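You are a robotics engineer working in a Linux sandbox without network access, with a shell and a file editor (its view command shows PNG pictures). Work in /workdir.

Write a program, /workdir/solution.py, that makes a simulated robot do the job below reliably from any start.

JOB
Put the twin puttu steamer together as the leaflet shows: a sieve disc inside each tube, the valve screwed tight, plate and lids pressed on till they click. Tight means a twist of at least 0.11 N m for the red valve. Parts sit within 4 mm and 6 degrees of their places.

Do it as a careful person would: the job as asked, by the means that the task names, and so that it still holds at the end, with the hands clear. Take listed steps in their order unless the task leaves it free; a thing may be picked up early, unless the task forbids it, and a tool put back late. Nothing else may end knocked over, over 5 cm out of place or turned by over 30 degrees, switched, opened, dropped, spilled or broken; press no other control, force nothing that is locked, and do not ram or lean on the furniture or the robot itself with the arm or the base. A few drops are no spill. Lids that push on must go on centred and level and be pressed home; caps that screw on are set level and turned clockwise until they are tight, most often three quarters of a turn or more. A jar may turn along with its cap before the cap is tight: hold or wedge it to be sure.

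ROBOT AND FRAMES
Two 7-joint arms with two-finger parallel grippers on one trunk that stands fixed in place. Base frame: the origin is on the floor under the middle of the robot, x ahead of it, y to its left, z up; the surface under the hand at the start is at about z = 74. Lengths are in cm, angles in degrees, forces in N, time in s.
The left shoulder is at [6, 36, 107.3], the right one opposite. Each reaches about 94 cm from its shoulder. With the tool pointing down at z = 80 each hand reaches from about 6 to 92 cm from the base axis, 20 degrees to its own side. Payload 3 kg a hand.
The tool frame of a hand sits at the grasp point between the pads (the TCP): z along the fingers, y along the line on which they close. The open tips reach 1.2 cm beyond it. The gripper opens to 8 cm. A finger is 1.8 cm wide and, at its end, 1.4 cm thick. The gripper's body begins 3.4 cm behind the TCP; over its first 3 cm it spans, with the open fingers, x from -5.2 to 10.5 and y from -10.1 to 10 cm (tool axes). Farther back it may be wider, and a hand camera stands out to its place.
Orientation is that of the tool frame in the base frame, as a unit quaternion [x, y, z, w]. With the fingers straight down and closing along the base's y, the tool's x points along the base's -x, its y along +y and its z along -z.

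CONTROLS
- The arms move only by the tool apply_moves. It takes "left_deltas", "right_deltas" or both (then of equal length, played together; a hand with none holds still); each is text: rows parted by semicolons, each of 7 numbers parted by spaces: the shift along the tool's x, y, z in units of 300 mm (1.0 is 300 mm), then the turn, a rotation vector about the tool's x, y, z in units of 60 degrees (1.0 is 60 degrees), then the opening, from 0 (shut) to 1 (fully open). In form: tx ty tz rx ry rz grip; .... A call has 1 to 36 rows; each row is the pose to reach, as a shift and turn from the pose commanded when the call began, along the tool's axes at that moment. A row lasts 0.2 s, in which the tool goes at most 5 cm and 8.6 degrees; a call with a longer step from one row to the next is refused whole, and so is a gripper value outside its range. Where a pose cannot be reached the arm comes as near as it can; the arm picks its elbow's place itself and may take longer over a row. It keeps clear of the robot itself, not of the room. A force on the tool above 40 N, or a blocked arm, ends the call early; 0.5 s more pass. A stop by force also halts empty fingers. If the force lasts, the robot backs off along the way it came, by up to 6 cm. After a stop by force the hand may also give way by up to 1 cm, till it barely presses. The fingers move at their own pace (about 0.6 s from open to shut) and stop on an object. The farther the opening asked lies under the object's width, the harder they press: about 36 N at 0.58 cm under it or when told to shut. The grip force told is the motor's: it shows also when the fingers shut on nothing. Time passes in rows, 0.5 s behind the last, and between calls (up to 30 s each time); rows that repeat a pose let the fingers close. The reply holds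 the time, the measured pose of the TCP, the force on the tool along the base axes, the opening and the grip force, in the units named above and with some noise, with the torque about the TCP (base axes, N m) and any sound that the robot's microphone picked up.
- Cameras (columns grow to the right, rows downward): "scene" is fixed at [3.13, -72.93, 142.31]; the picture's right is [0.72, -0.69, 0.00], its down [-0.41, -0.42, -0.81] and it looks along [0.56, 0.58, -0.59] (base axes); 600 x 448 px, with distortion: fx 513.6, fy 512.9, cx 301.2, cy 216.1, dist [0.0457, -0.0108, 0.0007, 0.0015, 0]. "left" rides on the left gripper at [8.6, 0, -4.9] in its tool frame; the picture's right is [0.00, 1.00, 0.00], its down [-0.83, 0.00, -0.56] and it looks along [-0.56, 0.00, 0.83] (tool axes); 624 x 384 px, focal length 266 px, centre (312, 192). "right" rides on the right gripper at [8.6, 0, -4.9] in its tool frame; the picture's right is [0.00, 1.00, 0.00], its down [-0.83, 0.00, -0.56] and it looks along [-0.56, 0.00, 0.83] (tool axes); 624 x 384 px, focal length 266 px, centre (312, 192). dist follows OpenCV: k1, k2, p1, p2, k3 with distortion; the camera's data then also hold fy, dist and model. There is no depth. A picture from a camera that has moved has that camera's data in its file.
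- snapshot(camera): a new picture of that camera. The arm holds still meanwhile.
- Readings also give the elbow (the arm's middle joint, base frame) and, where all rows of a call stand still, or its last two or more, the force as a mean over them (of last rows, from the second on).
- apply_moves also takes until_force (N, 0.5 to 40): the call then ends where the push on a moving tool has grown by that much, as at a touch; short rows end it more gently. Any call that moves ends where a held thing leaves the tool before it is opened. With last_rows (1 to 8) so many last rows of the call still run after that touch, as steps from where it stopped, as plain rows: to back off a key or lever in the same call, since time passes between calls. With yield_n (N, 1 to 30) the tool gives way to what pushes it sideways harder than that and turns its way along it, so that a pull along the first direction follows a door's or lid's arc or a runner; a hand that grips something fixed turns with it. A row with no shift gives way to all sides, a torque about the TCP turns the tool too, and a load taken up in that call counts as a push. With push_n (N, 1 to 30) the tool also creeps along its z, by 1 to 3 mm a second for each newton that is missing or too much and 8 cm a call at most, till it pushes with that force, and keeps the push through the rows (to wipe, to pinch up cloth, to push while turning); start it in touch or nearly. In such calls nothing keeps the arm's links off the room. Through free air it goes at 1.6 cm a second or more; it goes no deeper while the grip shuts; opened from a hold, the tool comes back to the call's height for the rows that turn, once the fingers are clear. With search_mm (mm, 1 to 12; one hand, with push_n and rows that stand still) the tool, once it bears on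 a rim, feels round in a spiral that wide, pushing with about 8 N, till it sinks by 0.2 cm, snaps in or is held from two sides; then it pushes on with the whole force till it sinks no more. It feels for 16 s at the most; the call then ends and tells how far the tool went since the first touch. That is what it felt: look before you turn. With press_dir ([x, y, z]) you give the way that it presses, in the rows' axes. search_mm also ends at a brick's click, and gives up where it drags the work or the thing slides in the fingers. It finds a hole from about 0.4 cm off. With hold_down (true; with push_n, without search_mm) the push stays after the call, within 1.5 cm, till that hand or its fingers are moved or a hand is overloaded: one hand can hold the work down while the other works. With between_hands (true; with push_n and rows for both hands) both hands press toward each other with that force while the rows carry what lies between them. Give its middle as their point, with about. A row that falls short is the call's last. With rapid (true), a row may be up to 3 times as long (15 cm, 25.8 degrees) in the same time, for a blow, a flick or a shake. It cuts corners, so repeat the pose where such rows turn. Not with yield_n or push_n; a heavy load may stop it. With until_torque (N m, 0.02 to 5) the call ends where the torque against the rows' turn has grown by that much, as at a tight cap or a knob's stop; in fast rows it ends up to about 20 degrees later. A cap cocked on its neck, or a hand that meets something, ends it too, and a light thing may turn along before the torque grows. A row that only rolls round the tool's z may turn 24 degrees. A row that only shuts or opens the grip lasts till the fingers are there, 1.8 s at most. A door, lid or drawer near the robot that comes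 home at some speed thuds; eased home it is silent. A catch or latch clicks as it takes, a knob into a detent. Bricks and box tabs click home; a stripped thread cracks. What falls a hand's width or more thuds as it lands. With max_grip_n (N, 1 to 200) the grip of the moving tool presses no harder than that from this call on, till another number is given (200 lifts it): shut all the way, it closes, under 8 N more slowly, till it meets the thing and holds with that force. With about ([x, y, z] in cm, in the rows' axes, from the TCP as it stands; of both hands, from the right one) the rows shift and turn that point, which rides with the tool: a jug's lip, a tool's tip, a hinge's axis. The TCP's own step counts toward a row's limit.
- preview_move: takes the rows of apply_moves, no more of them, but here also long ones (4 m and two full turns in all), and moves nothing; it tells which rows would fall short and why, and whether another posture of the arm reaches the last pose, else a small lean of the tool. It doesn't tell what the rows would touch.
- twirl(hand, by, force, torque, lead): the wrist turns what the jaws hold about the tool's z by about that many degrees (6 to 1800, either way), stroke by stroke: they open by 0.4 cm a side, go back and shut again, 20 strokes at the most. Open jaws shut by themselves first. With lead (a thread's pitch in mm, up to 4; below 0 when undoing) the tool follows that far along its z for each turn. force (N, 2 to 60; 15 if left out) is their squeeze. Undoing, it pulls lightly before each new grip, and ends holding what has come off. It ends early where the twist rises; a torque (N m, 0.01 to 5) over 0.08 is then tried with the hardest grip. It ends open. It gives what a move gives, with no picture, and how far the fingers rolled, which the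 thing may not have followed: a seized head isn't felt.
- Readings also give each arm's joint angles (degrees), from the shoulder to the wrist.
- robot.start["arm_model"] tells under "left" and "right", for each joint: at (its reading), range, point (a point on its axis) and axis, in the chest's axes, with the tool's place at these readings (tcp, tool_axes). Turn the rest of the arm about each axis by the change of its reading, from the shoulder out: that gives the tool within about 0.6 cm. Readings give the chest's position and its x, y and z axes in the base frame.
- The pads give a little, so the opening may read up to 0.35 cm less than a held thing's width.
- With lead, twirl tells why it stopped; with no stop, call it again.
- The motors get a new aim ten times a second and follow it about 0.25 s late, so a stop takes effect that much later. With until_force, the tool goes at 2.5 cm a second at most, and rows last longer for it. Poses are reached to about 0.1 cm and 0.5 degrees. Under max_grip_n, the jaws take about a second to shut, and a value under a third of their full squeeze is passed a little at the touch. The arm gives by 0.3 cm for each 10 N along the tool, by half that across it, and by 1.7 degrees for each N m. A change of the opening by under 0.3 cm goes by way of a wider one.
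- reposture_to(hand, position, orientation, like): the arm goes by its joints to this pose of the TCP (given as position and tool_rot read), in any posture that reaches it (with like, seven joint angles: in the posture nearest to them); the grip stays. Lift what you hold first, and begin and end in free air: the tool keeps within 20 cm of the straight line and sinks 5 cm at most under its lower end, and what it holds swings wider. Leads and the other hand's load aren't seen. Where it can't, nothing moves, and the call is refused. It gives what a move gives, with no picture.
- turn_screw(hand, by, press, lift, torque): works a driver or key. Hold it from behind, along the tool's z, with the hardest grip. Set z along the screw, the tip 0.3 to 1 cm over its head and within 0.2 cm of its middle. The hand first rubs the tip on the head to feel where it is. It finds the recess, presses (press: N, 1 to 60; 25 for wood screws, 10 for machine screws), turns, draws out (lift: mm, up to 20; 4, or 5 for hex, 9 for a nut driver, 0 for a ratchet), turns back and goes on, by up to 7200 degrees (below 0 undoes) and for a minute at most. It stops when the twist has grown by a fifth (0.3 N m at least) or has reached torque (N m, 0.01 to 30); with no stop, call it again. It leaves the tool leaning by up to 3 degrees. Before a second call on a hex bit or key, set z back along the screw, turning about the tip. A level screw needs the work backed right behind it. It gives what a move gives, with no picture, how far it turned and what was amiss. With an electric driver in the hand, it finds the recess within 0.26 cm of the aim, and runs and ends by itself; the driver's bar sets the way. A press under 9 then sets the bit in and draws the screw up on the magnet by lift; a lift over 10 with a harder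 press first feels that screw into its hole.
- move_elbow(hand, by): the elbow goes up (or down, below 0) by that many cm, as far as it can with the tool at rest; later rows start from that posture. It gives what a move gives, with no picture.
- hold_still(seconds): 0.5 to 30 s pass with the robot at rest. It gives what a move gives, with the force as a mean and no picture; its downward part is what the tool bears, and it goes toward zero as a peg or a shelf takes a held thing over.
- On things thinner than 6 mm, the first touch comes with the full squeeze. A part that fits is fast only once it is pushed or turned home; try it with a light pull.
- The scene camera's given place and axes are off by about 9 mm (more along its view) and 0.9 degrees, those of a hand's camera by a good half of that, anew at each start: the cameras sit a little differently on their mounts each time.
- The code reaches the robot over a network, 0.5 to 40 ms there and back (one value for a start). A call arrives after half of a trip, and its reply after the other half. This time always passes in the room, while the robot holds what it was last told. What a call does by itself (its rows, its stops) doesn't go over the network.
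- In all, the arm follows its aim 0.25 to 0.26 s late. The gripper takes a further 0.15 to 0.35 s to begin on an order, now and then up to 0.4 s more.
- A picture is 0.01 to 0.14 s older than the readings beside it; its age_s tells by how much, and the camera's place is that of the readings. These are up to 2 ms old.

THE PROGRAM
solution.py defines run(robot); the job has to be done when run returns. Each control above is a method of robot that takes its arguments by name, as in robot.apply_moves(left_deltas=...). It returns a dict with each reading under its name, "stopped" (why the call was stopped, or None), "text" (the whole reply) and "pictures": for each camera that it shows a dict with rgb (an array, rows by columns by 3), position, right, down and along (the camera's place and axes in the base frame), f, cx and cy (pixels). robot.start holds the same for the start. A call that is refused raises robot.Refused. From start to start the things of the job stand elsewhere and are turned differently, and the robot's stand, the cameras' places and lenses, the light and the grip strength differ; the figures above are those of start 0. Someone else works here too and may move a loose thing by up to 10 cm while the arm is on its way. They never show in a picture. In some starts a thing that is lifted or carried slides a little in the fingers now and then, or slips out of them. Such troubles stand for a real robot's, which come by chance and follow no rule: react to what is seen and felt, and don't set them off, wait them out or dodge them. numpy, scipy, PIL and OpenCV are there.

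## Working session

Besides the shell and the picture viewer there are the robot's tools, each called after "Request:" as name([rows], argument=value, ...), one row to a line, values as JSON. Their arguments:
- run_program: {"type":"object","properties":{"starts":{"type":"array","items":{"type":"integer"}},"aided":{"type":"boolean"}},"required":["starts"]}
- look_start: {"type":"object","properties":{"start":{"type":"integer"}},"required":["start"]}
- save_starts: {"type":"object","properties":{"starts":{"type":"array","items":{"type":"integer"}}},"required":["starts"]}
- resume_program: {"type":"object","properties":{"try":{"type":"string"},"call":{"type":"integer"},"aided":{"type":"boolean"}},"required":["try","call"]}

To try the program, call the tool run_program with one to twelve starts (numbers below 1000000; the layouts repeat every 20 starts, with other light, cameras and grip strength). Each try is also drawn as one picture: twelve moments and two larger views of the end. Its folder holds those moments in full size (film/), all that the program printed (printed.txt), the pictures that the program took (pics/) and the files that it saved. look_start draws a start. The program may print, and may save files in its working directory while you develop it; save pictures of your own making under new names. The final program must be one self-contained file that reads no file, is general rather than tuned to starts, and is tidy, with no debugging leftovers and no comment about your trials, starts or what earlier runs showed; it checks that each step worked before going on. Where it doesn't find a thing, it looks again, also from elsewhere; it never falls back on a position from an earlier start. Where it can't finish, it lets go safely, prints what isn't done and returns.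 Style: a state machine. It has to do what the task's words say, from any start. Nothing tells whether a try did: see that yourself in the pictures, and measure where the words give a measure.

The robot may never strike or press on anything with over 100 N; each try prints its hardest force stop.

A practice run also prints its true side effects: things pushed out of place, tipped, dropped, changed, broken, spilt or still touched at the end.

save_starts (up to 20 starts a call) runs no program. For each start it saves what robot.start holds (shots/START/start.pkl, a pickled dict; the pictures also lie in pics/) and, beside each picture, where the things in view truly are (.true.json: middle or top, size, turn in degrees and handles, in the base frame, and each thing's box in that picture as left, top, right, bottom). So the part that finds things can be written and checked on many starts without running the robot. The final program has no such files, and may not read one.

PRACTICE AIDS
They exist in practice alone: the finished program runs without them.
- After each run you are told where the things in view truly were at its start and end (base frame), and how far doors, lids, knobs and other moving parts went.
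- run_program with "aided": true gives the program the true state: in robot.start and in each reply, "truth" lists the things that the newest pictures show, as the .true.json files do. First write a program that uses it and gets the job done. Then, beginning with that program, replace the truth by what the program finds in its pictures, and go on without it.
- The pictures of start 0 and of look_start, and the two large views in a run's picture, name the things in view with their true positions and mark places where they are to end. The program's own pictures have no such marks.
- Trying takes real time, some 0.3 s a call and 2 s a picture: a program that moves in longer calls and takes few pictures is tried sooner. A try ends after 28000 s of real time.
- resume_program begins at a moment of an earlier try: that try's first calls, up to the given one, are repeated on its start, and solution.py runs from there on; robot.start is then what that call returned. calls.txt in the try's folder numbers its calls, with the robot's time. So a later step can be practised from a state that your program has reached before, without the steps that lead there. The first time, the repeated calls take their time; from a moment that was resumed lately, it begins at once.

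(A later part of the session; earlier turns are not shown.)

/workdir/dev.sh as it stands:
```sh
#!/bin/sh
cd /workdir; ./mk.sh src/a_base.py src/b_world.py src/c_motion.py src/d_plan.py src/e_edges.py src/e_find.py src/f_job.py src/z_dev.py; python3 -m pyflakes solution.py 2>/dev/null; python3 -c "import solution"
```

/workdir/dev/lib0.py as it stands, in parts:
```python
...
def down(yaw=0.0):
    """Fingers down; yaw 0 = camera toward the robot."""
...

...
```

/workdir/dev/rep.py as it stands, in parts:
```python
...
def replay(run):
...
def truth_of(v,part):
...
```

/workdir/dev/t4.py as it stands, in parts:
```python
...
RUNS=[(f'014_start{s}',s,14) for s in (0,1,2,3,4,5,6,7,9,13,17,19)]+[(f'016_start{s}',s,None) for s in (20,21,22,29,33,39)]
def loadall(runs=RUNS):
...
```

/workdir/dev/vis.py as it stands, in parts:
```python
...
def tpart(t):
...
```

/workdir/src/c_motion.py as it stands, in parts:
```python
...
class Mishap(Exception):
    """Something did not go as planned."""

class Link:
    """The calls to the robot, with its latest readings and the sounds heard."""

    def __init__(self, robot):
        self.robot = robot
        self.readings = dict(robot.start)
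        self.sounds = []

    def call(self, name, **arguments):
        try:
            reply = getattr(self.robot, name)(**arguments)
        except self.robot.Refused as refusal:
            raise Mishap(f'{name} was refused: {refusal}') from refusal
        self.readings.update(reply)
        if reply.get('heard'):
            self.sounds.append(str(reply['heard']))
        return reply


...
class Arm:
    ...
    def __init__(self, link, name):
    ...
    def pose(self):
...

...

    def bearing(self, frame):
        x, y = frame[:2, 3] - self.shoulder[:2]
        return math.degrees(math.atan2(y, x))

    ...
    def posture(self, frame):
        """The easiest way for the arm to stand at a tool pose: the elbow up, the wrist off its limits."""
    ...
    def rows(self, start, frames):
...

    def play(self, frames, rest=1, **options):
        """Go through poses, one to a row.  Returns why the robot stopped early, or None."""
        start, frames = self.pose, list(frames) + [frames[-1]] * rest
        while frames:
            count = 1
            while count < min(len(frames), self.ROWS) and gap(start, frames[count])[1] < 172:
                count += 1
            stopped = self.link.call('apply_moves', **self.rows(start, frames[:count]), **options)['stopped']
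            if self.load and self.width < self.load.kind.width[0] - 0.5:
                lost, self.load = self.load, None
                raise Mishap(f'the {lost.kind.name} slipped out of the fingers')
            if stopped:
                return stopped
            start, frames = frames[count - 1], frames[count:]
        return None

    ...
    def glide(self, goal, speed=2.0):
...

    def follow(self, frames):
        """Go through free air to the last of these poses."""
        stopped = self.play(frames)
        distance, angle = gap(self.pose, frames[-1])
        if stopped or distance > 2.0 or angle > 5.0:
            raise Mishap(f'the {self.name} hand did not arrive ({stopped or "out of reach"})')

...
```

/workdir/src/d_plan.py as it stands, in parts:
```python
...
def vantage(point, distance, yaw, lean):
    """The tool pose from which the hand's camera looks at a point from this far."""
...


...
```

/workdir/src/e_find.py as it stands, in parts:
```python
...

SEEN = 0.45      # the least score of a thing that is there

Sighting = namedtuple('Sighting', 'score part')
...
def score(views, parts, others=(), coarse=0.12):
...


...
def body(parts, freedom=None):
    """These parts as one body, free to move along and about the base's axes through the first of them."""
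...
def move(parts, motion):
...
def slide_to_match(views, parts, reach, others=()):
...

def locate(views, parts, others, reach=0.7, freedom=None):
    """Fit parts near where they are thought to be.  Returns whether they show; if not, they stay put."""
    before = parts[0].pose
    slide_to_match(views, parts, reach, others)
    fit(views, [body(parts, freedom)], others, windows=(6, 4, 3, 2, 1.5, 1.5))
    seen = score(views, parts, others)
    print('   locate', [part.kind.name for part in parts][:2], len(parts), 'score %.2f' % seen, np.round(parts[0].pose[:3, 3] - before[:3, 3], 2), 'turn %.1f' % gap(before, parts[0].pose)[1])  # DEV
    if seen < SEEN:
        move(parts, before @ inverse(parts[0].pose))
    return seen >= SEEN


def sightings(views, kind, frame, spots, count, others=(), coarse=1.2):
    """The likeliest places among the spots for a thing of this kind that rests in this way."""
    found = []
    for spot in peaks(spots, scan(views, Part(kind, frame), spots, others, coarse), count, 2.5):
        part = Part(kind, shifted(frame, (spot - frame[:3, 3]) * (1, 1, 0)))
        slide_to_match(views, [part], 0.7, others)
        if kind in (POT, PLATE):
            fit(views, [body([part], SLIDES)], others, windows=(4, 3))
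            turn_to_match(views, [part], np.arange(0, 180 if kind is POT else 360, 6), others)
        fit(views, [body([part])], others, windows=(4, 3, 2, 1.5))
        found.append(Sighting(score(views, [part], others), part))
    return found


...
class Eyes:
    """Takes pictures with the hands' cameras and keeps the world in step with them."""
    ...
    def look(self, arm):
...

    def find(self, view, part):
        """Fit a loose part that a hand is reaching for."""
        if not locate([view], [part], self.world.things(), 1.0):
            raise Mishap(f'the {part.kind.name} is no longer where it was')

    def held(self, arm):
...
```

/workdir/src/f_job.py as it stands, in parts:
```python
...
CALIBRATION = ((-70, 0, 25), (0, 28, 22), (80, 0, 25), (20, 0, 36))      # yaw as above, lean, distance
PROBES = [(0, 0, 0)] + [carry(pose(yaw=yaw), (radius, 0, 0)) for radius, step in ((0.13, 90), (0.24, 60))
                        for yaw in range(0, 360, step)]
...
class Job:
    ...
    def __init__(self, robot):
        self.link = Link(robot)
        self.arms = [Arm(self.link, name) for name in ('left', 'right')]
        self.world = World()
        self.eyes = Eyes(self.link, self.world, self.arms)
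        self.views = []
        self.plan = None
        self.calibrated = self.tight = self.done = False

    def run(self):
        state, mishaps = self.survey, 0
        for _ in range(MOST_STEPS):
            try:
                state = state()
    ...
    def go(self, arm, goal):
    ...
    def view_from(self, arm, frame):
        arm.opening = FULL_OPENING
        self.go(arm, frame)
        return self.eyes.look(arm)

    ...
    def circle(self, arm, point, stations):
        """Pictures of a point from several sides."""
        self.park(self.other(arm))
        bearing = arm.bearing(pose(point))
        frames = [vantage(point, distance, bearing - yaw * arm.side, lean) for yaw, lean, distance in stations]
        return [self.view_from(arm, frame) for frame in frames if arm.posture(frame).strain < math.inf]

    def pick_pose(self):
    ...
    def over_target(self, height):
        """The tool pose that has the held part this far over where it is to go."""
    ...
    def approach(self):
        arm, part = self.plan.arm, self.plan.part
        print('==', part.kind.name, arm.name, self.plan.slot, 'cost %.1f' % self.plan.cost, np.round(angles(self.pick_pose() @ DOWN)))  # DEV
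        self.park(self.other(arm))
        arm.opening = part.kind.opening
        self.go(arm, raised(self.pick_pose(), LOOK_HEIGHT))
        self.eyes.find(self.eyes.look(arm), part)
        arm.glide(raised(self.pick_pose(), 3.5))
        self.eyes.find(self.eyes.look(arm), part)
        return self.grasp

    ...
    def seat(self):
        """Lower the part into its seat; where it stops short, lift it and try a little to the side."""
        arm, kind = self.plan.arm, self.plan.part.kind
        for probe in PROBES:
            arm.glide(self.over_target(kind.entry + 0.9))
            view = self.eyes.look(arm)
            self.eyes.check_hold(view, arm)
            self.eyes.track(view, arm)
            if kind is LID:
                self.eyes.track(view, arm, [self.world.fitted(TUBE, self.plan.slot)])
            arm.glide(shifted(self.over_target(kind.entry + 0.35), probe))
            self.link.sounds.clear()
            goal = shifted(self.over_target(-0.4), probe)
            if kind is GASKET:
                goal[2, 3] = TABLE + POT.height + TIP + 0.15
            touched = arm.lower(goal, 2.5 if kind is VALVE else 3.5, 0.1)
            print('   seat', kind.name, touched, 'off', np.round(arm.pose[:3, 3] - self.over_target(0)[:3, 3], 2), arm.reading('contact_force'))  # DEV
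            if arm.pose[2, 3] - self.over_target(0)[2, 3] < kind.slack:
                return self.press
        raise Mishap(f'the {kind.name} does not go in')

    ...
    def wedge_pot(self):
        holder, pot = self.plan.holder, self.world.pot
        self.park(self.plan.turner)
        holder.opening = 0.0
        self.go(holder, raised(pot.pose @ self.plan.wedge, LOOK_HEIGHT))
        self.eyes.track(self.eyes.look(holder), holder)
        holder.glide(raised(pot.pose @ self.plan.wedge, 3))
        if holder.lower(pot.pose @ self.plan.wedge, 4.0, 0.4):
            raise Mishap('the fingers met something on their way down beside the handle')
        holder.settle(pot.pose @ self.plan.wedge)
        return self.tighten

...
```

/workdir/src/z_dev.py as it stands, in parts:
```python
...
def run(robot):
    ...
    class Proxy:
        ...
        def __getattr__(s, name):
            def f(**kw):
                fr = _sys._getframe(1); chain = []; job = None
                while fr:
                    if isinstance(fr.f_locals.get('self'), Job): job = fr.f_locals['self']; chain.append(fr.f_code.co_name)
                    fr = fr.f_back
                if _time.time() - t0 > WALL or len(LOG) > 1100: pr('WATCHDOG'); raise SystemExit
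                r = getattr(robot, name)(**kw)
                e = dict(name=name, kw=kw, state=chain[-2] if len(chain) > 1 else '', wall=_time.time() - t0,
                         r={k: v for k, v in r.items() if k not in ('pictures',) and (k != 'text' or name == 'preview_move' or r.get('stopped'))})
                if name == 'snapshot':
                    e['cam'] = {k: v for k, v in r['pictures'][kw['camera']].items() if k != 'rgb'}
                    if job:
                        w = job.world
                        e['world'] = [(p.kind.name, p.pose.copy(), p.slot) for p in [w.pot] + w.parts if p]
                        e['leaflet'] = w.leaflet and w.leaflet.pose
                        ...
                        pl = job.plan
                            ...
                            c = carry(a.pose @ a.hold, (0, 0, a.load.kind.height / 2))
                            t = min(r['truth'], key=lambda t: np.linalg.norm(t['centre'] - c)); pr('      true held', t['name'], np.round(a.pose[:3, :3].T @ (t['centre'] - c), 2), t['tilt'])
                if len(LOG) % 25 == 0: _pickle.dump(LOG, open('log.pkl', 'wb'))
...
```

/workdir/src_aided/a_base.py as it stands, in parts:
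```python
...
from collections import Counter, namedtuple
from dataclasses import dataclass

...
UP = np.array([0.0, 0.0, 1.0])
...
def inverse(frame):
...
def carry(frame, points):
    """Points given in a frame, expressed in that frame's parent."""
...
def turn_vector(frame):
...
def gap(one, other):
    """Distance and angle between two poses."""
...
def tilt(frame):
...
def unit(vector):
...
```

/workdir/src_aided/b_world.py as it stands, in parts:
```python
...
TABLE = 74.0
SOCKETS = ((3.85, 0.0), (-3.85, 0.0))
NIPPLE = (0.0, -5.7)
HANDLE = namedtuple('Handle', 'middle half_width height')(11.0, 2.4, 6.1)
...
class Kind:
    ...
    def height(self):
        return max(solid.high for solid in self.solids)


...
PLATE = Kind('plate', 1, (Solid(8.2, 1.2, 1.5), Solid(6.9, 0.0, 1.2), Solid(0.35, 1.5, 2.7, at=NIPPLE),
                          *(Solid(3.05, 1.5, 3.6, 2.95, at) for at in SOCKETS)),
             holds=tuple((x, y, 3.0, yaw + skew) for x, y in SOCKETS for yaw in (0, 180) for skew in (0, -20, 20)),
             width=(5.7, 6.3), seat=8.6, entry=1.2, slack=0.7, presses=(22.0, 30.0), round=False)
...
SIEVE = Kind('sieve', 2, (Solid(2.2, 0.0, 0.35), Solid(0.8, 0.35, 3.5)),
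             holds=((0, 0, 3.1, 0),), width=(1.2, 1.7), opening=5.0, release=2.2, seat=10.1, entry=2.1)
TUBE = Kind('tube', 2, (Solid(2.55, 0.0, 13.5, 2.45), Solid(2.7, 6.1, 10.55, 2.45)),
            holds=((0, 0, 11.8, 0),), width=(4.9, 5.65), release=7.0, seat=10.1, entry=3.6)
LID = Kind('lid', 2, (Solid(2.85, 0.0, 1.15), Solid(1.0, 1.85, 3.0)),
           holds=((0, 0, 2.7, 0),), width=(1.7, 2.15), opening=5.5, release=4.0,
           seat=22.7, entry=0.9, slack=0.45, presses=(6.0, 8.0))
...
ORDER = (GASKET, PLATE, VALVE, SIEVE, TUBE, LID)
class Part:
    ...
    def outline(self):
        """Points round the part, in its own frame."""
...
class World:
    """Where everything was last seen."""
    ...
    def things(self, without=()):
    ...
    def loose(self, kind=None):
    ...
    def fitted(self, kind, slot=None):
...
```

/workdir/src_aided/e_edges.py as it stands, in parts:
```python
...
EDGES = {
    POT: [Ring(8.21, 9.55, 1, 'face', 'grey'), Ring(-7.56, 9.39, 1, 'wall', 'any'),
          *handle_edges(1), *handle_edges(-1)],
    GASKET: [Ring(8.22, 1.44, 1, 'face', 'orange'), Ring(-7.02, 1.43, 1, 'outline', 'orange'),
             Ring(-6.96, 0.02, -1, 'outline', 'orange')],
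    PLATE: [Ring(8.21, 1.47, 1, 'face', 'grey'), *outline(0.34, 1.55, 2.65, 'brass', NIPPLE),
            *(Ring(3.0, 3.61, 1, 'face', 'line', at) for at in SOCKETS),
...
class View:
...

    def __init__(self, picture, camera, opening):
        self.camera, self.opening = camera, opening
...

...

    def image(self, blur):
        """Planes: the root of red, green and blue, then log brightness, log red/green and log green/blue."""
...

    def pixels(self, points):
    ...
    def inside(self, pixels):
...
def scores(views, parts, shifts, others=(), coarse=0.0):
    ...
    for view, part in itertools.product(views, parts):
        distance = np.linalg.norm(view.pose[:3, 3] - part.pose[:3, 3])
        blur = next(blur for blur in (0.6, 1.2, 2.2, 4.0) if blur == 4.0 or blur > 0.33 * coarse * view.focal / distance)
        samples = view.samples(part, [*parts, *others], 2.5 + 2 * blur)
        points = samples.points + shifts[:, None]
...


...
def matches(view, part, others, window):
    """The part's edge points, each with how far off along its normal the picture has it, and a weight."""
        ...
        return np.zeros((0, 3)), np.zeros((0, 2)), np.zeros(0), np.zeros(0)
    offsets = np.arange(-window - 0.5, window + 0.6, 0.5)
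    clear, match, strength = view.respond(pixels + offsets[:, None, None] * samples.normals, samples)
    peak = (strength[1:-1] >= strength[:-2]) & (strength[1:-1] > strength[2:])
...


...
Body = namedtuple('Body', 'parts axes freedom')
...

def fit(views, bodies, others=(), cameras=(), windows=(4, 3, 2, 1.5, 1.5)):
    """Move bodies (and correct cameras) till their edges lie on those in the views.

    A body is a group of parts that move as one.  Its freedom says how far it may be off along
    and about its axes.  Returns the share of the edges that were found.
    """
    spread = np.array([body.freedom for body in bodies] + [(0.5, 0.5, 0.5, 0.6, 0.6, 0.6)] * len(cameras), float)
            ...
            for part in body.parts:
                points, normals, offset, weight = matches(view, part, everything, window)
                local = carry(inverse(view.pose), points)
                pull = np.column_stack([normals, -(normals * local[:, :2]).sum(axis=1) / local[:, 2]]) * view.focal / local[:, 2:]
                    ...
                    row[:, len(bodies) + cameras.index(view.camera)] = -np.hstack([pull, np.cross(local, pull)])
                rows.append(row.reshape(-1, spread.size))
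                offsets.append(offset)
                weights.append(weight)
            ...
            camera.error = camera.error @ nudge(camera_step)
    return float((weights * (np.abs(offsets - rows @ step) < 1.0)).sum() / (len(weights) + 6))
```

```bash
cd /workdir && python3 - <<'E'
__name__='x'; exec(open('/workdir/dev/rep.py').read())
acc={}
for run in glob.glob('runs/01[3567]_start*'):
    try: L=pickle.load(open(run+'/log.pkl','rb'))
    except: continue
    seen=set()
    for e in L:
        T=e.get('r',{}).get('truth') if isinstance(e,dict) else None
        pl=[t for t in T or [] if t['name']=='socket plate' and abs(t['centre'][2]-84.4)<.11]
        if not pl: continue
        F=inverse(tpart(pl[0]).pose)
        for t in T:
            if t['name'] in BYT and t['tilt']<1:
                l=carry(F,(*t['centre'][:2],t['foot_top_z'][0])); k=BYT[t['name']]; key=(t['name'],tuple(l.round(2)))
                if key not in seen and np.hypot(*l[:2])<7 and abs(l[2]-(k.seat-8.6))<.5: seen.add(key); acc.setdefault(t['name'],[]).append([abs(l[0]) if k in(SIEVE,TUBE,LID) else l[0],l[1],l[2]+8.6])
for k,v in acc.items(): print(k,len(v),np.mean(v,0).round(3),np.std(v,0).round(3))
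E
cat > dev/t12.py <<'E'
# positions of the plate's features, relative to the fitted plate
__name__='x'; exec(open('/workdir/dev/t4.py').read())
acc={}; E0=list(EDGES[PLATE])
for st,V,C in loadall(RUNS[12:]):
    for v in V:
        for p in v.parts:
            if p.kind is not PLATE or np.linalg.norm(p.pose[:3,3]-v.pose[:3,3])>26 or not v.inside(v.pixels(p.pose[:3,3])): continue
            EDGES[PLATE]=[E0[0]]+E0[4:6]; fit([v],[body([p],(1,1,.2,.5,.5,3))],v.parts,windows=(4,3,2,1.5))
            for name,es in (('nipple',E0[1:4]),('s+',E0[4:5]),('s-',E0[5:6]),('j+',E0[6:7]),('j-',E0[7:8])):
                EDGES[PLATE]=es; P,N,o,w=matches(v,p,v.parts,4)
                if len(P)<6: continue
                l=carry(inverse(p.pose),P); out=unit(np.c_[l[:,:2]-es[0].at,0*l[:,0]])
                J=np.column_stack([((v.pixels(carry(p.pose,l+.01*d))-v.pixels(P))*N).sum(1)/.01 for d in(np.array([1,0,0]),np.array([0,1,0]),UP,out)]); sc=v.focal/carry(inverse(v.pose),P)[:,2]
                acc.setdefault(name,[]).append(np.c_[J/sc[:,None],o/sc,w])
            EDGES[PLATE]=E0
for k in acc:
    A=np.vstack(acc[k]); J,o,w=A[:,:4],A[:,4],A[:,5]; x=np.zeros(4)
    for tol in(.15,.1,.07,.05,.05):
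        t=w/(1+((o-J@x)/tol)**2); x=np.linalg.solve(J.T@(J*t[:,None])+.003*t.sum()*np.eye(4),J.T@(t*o))
    print(k,len(A),'dx dy dz dr',x.round(3),'mad',np.median(np.abs(o-J@x)[w>.3]).round(3))
E
python3 dev/t12.py
```

```text
puttu pot 19 [ 0.021  0.003 -0.026] [0.061 0.047 0.044]
orange gasket 59 [ 0.016 -0.01   8.29 ] [0.074 0.075 0.03 ]
socket plate 9 [ 0.  -0.   8.6] [0. 0. 0.]
red valve 128 [-0.003 -5.799 10.281] [0.059 0.044 0.127]
sieve disc 10 [ 3.785 -0.032 10.1  ] [0.039 0.053 0.   ]
puttu tube 13 [ 3.838 -0.006 10.1  ] [0.061 0.034 0.   ]
tube lid 9 [ 3.814 -0.008 22.722] [0.034 0.029 0.042]
nipple 869 dx dy dz dr [-0.023 -0.091 -0.002  0.019] mad 0.028
s+ 8195 dx dy dz dr [-0.026 -0.001 -0.006  0.006] mad 0.01
s- 9235 dx dy dz dr [ 0.019 -0.001 -0.004  0.   ] mad 0.009
j+ 711 dx dy dz dr [-0.025  0.006 -0.     0.009] mad 0.012
j- 680 dx dy dz dr [0.017 0.001 0.    0.006] mad 0.017
```

```bash
cd /workdir && python3 - <<'E'
def sub(f,*pairs):
    s=open(f).read()
    for a,b in pairs:
        assert a in s,(f,a)
        s=s.replace(a,b)
    open(f,'w').write(s)
def between(f,a,b,new):
    s=open(f).read(); i=s.index(a); j=s.index(b,i) if b else len(s); open(f,'w').write(s[:i]+new+s[j:])
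open('dev/ed.py','w').write('''def sub(f,*pairs):
    s=open(f).read()
    for a,b in pairs:
        assert a in s,(f,a)
        s=s.replace(a,b)
    open(f,'w').write(s)
def between(f,a,b,new):
    s=open(f).read(); i=s.index(a); j=s.index(b,i) if b else len(s); open(f,'w').write(s[:i]+new+s[j:])
''')
sub('src/b_world.py',("((3.85, 0.0), (-3.85, 0.0))","((3.825, 0.0), (-3.825, 0.0))"),("(0.0, -5.7)","(0.0, -5.8)"))
sub('src/e_edges.py',("outline(0.34, 1.55, 2.65","outline(0.35, 1.55, 2.65"),
("""    offsets = np.arange(-window - 0.5, window + 0.6, 0.5)
""","""    offsets = np.arange(-round(2 * window) - 1, round(2 * window) + 2) / 2
"""),
("""                points, normals, offset, weight = matches(view, part, everything, window)
""","""                zoom = np.clip(25 / view.distance(part), 1.0, 2.5)
                points, normals, offset, weight = matches(view, part, everything, window * zoom)
"""),
("""                rows.append(row.reshape(-1, spread.size))
                offsets.append(offset)""","""                rows.append(row.reshape(-1, spread.size) / zoom)
                offsets.append(offset / zoom)"""),
("""        distance = np.linalg.norm(view.pose[:3, 3] - part.pose[:3, 3])
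        blur = next(blur for blur in (0.6, 1.2, 2.2, 4.0) if blur == 4.0 or blur > 0.33 * coarse * view.focal / distance)
""","""        least = 0.33 * coarse * view.focal / view.distance(part)
        blur = next((blur for blur in (0.6, 1.2, 2.2) if blur > least), 4.0)
"""),
("""    def image(self, blur):""","""    def distance(self, part):
        return np.linalg.norm(self.pose[:3, 3] - carry(part.pose, part.kind.height * UP))

    def image(self, blur):"""),
("""    and about its axes.  Returns the share of the edges that were found.
""","""    and about its axes.  Each window is how far, in pixels, an edge is looked for in one round.
"""),
("    return float((weights * (np.abs(offsets - rows @ step) < 1.0)).sum() / (len(weights) + 6))\n",""),
("windows=(4, 3, 2, 1.5, 1.5)):","windows=(4, 3, 2, 1.5, 1.0)):"),
("""    def __init__(self, picture, camera, opening):""","""    def __init__(self, picture, camera, opening):"""))
sub('src/b_world.py',("return max(solid.high for solid in self.solids)","return max((solid.high for solid in self.solids), default=0.0)"))
between('src/e_find.py',"def locate(","def sightings(",'''def locate(views, parts, others, reach=0.7, freedom=None, least=SEEN):
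    """Fit parts near where they are thought to be.  Returns whether they show; if not, they stay put."""
    before, top, motion = parts[0].pose, least - 0.12, None
    for slide in (False, True):
        if slide:
            slide_to_match(views, parts, reach, others)
        fit(views, [body(parts, freedom)], others)
        seen = score(views, parts, others)
        print('   locate', [part.kind.name for part in parts][:2], len(parts), 'score %.2f' % seen, np.round(parts[0].pose[:3, 3] - before[:3, 3], 2), 'turn %.1f' % gap(before, parts[0].pose)[1], 'SLID' * slide) if seen > top + .12 or not slide else 0  # DEV
        if seen > top + 0.12:
            top, motion = seen, parts[0].pose @ inverse(before)
        move(parts, before @ inverse(parts[0].pose))
    if motion is not None:
        move(parts, motion)
    return motion is not None


''')
sub('src/e_find.py',("SEEN = 0.45      # the least score of a thing that is there","SEEN = 0.45      # the least score of a thing that is there\nFAINT = 0.27     # the same for one that is expected, but is partly hidden or is seen against bright metal"),
("fit(views, [body([part])], others, windows=(4, 3, 2, 1.5))","fit(views, [body([part])], others)"))
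between('src/e_find.py',"    def find(self, view, part):",None,'''    def find(self, view, part, least=SEEN):
        """Fit a loose part that a hand is reaching for."""
        if not locate([view], [part], self.world.things(), 1.0, least=least):
            raise Mishap(f'the {part.kind.name} is no longer where it was')

    def check_hold(self, view, arm):
        """Whether the held part has slid in the fingers; if so, note how it sits now."""
        top, slid = score([view], [arm.held()]) + 0.12, False
        print('   hold', arm.load.kind.name, 'was %.2f' % (top - .12))  # DEV
        tool, hold = arm.pose, arm.hold
        for sink, swing in itertools.product((0.0, 0.5), (0, -8, 8, -16, 16)) if top < 0.6 else [(0.0, 0)]:
            part = Part(arm.load.kind, tool @ pose((0, 0, sink), lean=swing) @ hold)
            fit([view], [Body([part], tool, (0.5, 0.05, 0.5, 3, 6, 0))], windows=(6, 4, 3, 2, 1.5, 1.0))
            seen = score([view], [part])
            if seen > top:
                top, slid, arm.hold = seen, True, inverse(tool) @ part.pose
                print('      SLID score %.2f' % seen, np.round(arm.hold[:3, 3] - hold[:3, 3], 2), np.round(turn_vector(arm.hold @ inverse(hold)), 1))  # DEV
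        return slid

    def track(self, view, arm):
        """Fit the steamer next to what the arm holds, then the plate by itself with all that stands on it."""
        steamer = self.world.steamer()
        others = steamer + ([arm.held()] if arm.load else [])
        if not locate([view], steamer, others, least=FAINT):
            raise Mishap('the steamer is no longer where it was')
        plate = self.world.fitted(PLATE)
        if plate:
            before = plate.pose
            locate([view], [plate], others, freedom=(0.3, 0.3, 0.1, 0, 0, 2))
            move([part for part in steamer if part.kind in ORDER[2:]], plate.pose @ inverse(before))

    def refit(self, view, arm, part):
        """Fit one part of the steamer by itself."""
        others = self.world.steamer() + ([arm.held()] if arm.load else [])
        if not locate([view], [part], others, 0.5, least=FAINT):
            raise Mishap(f'the {part.kind.name} does not show in its place')

    def is_home(self, views, part):
        """Whether a part shows in its seat, level and right down."""
        trial, steamer = Part(part.kind, part.pose), self.world.things([part, *self.world.loose()])
        seen = locate(views, [trial], steamer, 0.5, (1, 1, 0.5, 4, 4, 0 if part.kind.round else 10), FAINT)
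        seat = self.world.seat(part.kind, part.slot)
        print('   home', part.kind.name, seen, np.round(trial.pose[:3, 3] - seat[:3, 3], 2), 'tilt %.1f' % tilt(trial.pose), 'turn %.1f' % gap(seat, trial.pose)[1])  # DEV
        home = seen and gap(seat, trial.pose)[0] < 0.55 and tilt(trial.pose) < 5
        return home and locate(views, [part], steamer, 0.5, least=FAINT)


''')
sub('src/c_motion.py',("""    def bearing(self, frame):""",'''    def held(self):
        """The held part where it is now."""
        return Part(self.load.kind, self.pose @ self.hold)

    def bearing(self, frame):'''))
sub('src/f_job.py',("""        self.eyes.find(self.eyes.look(arm), part)
        arm.load, arm.hold""","""        self.eyes.find(self.eyes.look(arm), part, FAINT)
        arm.load, arm.hold"""),
("""        frames = [vantage(point, distance, bearing - yaw * arm.side, lean) for yaw, lean, distance in stations]
        return [self.view_from(arm, frame) for frame in frames if arm.posture(frame).strain < math.inf]
""","""        views = []
        for yaw, lean, distance in stations:
            frames = [vantage(point, distance - 3 * ease / 4, bearing - (yaw * arm.side) * (1 - ease / 8), lean / (1 + ease))
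                      for ease in range(5)]
            frame = next((frame for frame in frames if arm.posture(frame).strain < 3.5), None)
            views += [] if frame is None else [self.view_from(arm, frame)]
        return views
"""),
("""        self.go(arm, frame)
        return self.eyes.look(arm)""","""        with suppress(OutOfReach):
            self.go(arm, frame)
        return self.eyes.look(arm)"""),
("""            arm.glide(self.over_target(kind.entry + 0.9))
            view = self.eyes.look(arm)
            self.eyes.check_hold(view, arm)
            self.eyes.track(view, arm)
            if kind is LID:
                self.eyes.track(view, arm, [self.world.fitted(TUBE, self.plan.slot)])
""","""            for _ in range(3):
                arm.glide(self.over_target(kind.entry + 0.9))
                view = self.eyes.look(arm)
                if not self.eyes.check_hold(view, arm):
                    break
            self.eyes.track(view, arm)
            if kind is LID:
                self.eyes.refit(view, arm, self.world.fitted(TUBE, self.plan.slot))
"""),
("""        self.eyes.track(self.eyes.look(holder), holder)
""","""        if score([self.eyes.look(holder)], self.world.steamer(), coarse=0.5) < FAINT:
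            raise Mishap('the steamer is no longer where it was')
"""),
("for radius, step in ((0.13, 90), (0.24, 60))","for radius, step in ((0.12, 60), (0.23, 45))"),
)
sub('src/c_motion.py',('''class Link:''','''class OutOfReach(Mishap):
    """The arm has come only near a pose."""


class Link:'''),
("""        if stopped or distance > 2.0 or angle > 5.0:
            raise Mishap(f'the {self.name} hand did not arrive ({stopped or "out of reach"})')""","""        if stopped:
            raise Mishap(f'the {self.name} hand was {stopped}')
        if distance > 2.0 or angle > 5.0:
            raise OutOfReach(f'the {self.name} hand did not reach its goal')"""))
sub('src/a_base.py',("from dataclasses","from contextlib import suppress\nfrom dataclasses"))
E
./dev.sh; cat > dev/t13.py <<'E'
# replay close-range fits
__name__='x'; exec(open('/workdir/dev/rep.py').read())
class A: pass
for run in sys.argv[1:]:
    for v in replay(run):
        if v.held and v.state in('bring','seat'):
            a=A(); a.pose=v.tool; a.hold=v.hold; a.load=v.held; a.held=lambda:Part(a.load.kind,a.pose@a.hold)
            ey=Eyes.__new__(Eyes); ey.world=World(); ey.world.pot=v.world[0]; ey.world.parts=v.world[1:]
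            print(run,v.index,v.state); t0=time.time(); ey.check_hold(v,a); t=truth_of(v,a.held()); print('      true held',(v.tool[:3,:3].T@(t['centre']-carry(a.held().pose,UP*a.load.kind.height/2))).round(2),t['tilt'],'est tilt %.1f'%tilt(a.held().pose))
            try: ey.track(v,a)
            except Mishap as m: print(m)
            p=ey.world.fitted(PLATE) or ey.world.pot; t=truth_of(v,p)
            if t: print('      true target',(tpart(t).pose[:3,3]-p.pose[:3,3]).round(2),'%.1fs'%(time.time()-t0))
E
python3 dev/t13.py 017_start41 017_start45 | cut -c1-150;  python3 dev/t13.py 017_start40 | head -64 | cut -c1-150
```

```text
017_start41 39 bring
   hold gasket was 0.40
      SLID score 0.84 [0.07 0.03 0.16] [-1.3  0.1 -0. ]
      true held [-0.02  0.06 -0.07] 1 est tilt 1.2
   locate ['pot'] 1 score 0.52 [ 0.04  0.04 -0.  ] turn 0.4 
      true target [-0.03  0.01 -0.  ] 0.4s
017_start41 41 seat
   hold gasket was 0.39
      SLID score 0.86 [0.08 0.03 0.17] [-1.3  0.1 -0. ]
      SLID score 0.86 [0.08 0.04 0.16] [-1.3  0.2 -0. ]
      true held [ 0.02  0.03 -0.05] 1 est tilt 0.9
   locate ['pot'] 1 score 0.47 [ 0.01 -0.03 -0.  ] turn 0.2 
      true target [-0.04  0.04 -0.  ] 0.3s
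017_start45 41 bring
   hold gasket was 0.50
      SLID score 0.82 [-0.01 -0.06  0.23] [1.8 0.3 0. ]
      true held [0.   0.   0.04] 2 est tilt 2.0
   locate ['pot'] 1 score 0.72 [ 0.03 -0.03 -0.  ] turn 0.4 
      true target [-0.08  0.01 -0.  ] 0.1s
017_start45 43 seat
   hold gasket was 0.49
      SLID score 0.82 [-0.01 -0.06  0.24] [1.9 0.3 0. ]
      true held [-0.04  0.03  0.02] 2 est tilt 2.1
   locate ['pot'] 1 score 0.51 [-0.03  0.03  0.  ] turn 0.3 
      true target [-0.04 -0.01 -0.  ] 0.1s
017_start45 60 bring
   hold plate was 0.12
      SLID score 0.55 [0.62 0.01 0.63] [ 0.1  9.5 -0. ]
      SLID score 0.56 [0.62 0.01 0.63] [0.1 9.5 0. ]
      SLID score 0.56 [0.62 0.01 0.63] [ 0.1  9.5 -0. ]
      true held [ 0.04  0.04 -0.05] 10 est tilt 9.8
   locate ['pot', 'gasket'] 2 score 0.77 [-0.08 -0.01 -0.  ] turn 0.8 
      true target [ 0.03 -0.   -0.  ] 0.6s
017_start45 62 seat
   hold plate was 0.22
      SLID score 0.49 [ 0.22 -0.    0.23] [ 0.2  3.7 -0. ]
      SLID score 0.49 [ 0.22 -0.    0.23] [0.2 3.7 0. ]
      true held [ 0.01  0.04 -0.01] 3 est tilt 3.3
   locate ['pot', 'gasket'] 2 score 0.76 [ 0.01  0.   -0.  ] turn 0.5 
      true target [ 0.03 -0.01 -0.  ] 0.7s
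017_start45 82 bring
   hold valve was 0.41
      true held [-0.06 -0.26 -0.05] 0 est tilt 0.1
   locate ['pot', 'gasket'] 3 score 0.73 [ 0.08 -0.04 -0.  ] turn 0.0 
   locate ['plate'] 1 score 0.77 [ 0.01 -0.   -0.02] turn 0.3 
      true target [-0.08  0.    0.02] 0.6s
017_start45 84 seat
   hold valve was 0.53
      true held [-0.01 -0.22 -0.02] 0 est tilt 0.3
   locate ['pot', 'gasket'] 3 score 0.64 [-0.01  0.   -0.  ] turn 0.7 
   locate ['plate'] 1 score 0.66 [ 0.01  0.   -0.01] turn 0.2 
      true target [-0.08  0.02  0.01] 0.4s
017_start45 88 seat
   hold valve was 0.51
      true held [-0.05 -0.14  0.02] 0 est tilt 0.2
   locate ['pot', 'gasket'] 3 score 0.64 [-0.01  0.02 -0.  ] turn 0.3 
   locate ['plate'] 1 score 0.66 [ 0.01 -0.   -0.01] turn 0.1 
      true target [-0.07  0.02  0.01] 0.4s
017_start45 92 seat
   hold valve was 0.51
      true held [-0.05 -0.25  0.  ] 0 est tilt 0.2
   locate ['pot', 'gasket'] 3 score 0.63 [ 0.01  0.02 -0.  ] turn 0.2 
   locate ['plate'] 1 score 0.66 [ 0.01 -0.   -0.01] turn 0.1 
      true target [-0.08  0.02  0.01] 0.4s
017_start45 96 seat
   hold valve was 0.53
      true held [-0.06 -0.25 -0.05] 0 est tilt 0.2
   locate ['pot', 'gasket'] 3 score 0.66 [-0.01  0.02 -0.  ] turn 0.6 
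   locate ['plate'] 1 score 0.67 [ 0.02 -0.   -0.01] turn 0.3 
      true target [-0.07  0.02  0.01] 0.4s
017_start45 166 bring
   hold sieve was 0.46
      SLID score 0.63 [-0.07 -0.09  0.05] [ 0.6 -0.3  0. ]
      SLID score 0.63 [-0.08 -0.09  0.06] [ 0.5 -0.7 -0. ]
      SLID score 0.63 [-0.08 -0.09  0.06] [ 0.5 -0.9 -0. ]
      true held [ 0.01 -0.17 -0.15] 0 est tilt 0.8
   locate ['pot', 'gasket'] 4 score 0.72 [ 0.05  0.01 -0.  ] turn 0.1 
   locate ['plate'] 1 score 0.72 [ 0.02 -0.01 -0.04] turn 0.0 
      true target [-0.12 -0.06  0.04] 0.8s
017_start45 168 seat
   hold sieve was 0.36
      true held [-0.07 -0.23 -0.07] 0 est tilt 0.3
   locate ['pot', 'gasket'] 4 score 0.68 [ 0.03  0.04 -0.  ] turn 0.4 
   locate ['plate'] 1 score 0.69 [ 0.01 -0.01 -0.01] turn 0.1 
      true target [-0.15 -0.09  0.01] 0.8s
017_start40 43 bring
   hold gasket was 0.20
      SLID score 0.81 [-0.02 -0.13  0.65] [ 4.1 -0.3  0. ]
      SLID score 0.81 [-0.02 -0.14  0.64] [ 4.1 -0.2  0. ]
      true held [-0.01 -0.02 -0.1 ] 5 est tilt 4.4
   locate ['pot'] 1 score 0.56 [ 0.02 -0.02 -0.  ] turn 0.0 
      true target [0.02 0.01 0.  ] 0.5s
017_start40 45 seat
   hold gasket was 0.44
      SLID score 0.84 [-0.26 -0.14  0.55] [ 4.1 -1.4  0. ]
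      SLID score 0.84 [-0.26 -0.14  0.54] [ 4.1 -1.4  0. ]
      true held [-0.02  0.04 -0.06] 5 est tilt 4.4
   locate ['pot'] 1 score 0.47 [-0.02  0.01 -0.  ] turn 0.0 
      true target [0.04 0.   0.  ] 0.4s
017_start40 76 bring
   hold gasket was 0.31
      SLID score 0.81 [ 0.05 -0.04  0.12] [ 0.2 -0.3  0. ]
      SLID score 0.81 [ 0.04 -0.04  0.12] [ 0.2 -0.3  0.2]
      true held [-0.05  0.   -0.1 ] 1 est tilt 0.6
   locate ['pot'] 1 score 0.55 [ 0.04 -0.03 -0.  ] turn 0.0 
      true target [-0.01  0.01  0.  ] 0.4s
017_start40 78 seat
   hold gasket was 0.46
      SLID score 0.79 [ 0.02 -0.05  0.08] [ 0.3 -0.1  0. ]
      SLID score 0.79 [ 0.01 -0.05  0.09] [ 0.3 -0.1 -0.2]
      true held [-0.02  0.02 -0.13] 0 est tilt 0.4
   locate ['pot'] 1 score 0.48 [-0.05 -0.01 -0.  ] turn 0.0 
      true target [0.05 0.01 0.  ] 0.4s
017_start40 159 bring
   hold gasket was 0.55
      SLID score 0.80 [-0.03 -0.02  0.11] [ 0.1 -0.1  0. ]
      true held [ 0.01 -0.02 -0.06] 0 est tilt 0.5
   locate ['pot'] 1 score 0.55 [ 0.05 -0.03 -0.  ] turn 0.0 
      true target [0.01 0.   0.  ] 0.3s
017_start40 161 seat
   hold gasket was 0.52
      SLID score 0.72 [ 0.03 -0.07  0.24] [1.2 1.  0. ]
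      true held [-0.07  0.05 -0.18] 0 est tilt 1.6
   locate ['pot'] 1 score 0.44 [ 0.01  0.   -0.  ] turn 0.0 
      true target [-0. -0.  0.] 0.2s
017_start40 192 bring
   hold gasket was 0.47
      SLID score 0.80 [ 0.03 -0.01  0.1 ] [ 0.2 -0.1  0. ]
      SLID score 0.80 [ 0.04 -0.01  0.09] [ 0.2 -0.  -0. ]
      SLID score 0.80 [ 0.03 -0.01  0.1 ] [ 0.2 -0.1 -0. ]
      true held [-0.01  0.03  0.  ] 0 est tilt 0.2
   locate ['pot'] 1 score 0.56 [ 0.05 -0.04 -0.  ] turn 0.0 
      true target [0.01 0.01 0.  ] 0.4s
017_start40 194 seat
   hold gasket was 0.46
      SLID score 0.71 [ 0.15 -0.05  0.22] [1.2 1.4 0. ]
      SLID score 0.80 [ 0.03 -0.02  0.1 ] [ 0.3 -0.1  0.1]
      SLID score 0.81 [ 0.01 -0.02  0.11] [ 0.3 -0.2 -0.2]
      true held [-0.06  0.01 -0.01] 0 est tilt 0.4
   locate ['pot'] 1 score 0.49 [-0.01 -0.   -0.  ] turn 0.0 
      true target [0.02 0.01 0.  ] 0.4s
017_start40 225 bring
   hold gasket was 0.60
      SLID score 0.80 [-0.02 -0.01  0.11] [ 0.2 -0.1  0. ]
      true held [-0.02 -0.04 -0.03] 0 est tilt 0.2
   locate ['pot'] 1 score 0.58 [ 0.01 -0.02 -0.  ] turn 0.0 
      true target [0.04 0.01 0.  ] 0.2s
017_start40 227 seat
   hold gasket was 0.56
```

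```bash
cd /workdir; ls; ls src dev runs | head -120; wc -l src/*.py; cat dev.sh
```

```text
dev
dev.sh
mk.sh
pics
runs
shots
solution.py
src
src_aided
start0
view
dev:
aid.py
cal014.pkl
caltrue.pkl
data.py
e1.py
e10.py
e11.py
e2.py
e3.py
e4.py
e5.py
e6.py
e7.py
e8.py
e9.py
ed.py
lib0.py
mont.py
rep.py
t1.py
t10.py
t11.py
t12.py
t13.py
t2.py
t3.py
t4.py
t5.py
t6.py
t7.py
t8.py
t9.py
tplan.py
tplan2.py
trace.py
vis.py
widths.py

runs:
002_start0
003_start0
004_start0
005_start0
006_start0
007_start0
008_start0
009_start0
010_start0
011_start0
012_start0
013_start0
014_start0
014_start1
014_start13
014_start17
014_start19
014_start2
014_start3
014_start4
014_start5
014_start6
014_start7
014_start9
015_start0
016_start20
016_start21
016_start22
016_start23
016_start25
016_start27
016_start29
016_start33
016_start37
016_start39
017_start40
017_start41
017_start43
017_start45

src:
a_base.py
b_world.py
c_motion.py
d_plan.py
e_edges.py
e_find.py
e_truth.py
f_job.py
z_dev.py
   83 src/a_base.py
  153 src/b_world.py
  235 src/c_motion.py
  132 src/d_plan.py
  272 src/e_edges.py
  203 src/e_find.py
   51 src/e_truth.py
  353 src/f_job.py
   48 src/z_dev.py
 1530 total
#!/bin/sh
cd /workdir; ./mk.sh src/a_base.py src/b_world.py src/c_motion.py src/d_plan.py src/e_edges.py src/e_find.py src/f_job.py src/z_dev.py; python3 -m pyflakes solution.py 2>/dev/null; python3 -c "import solution"
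```

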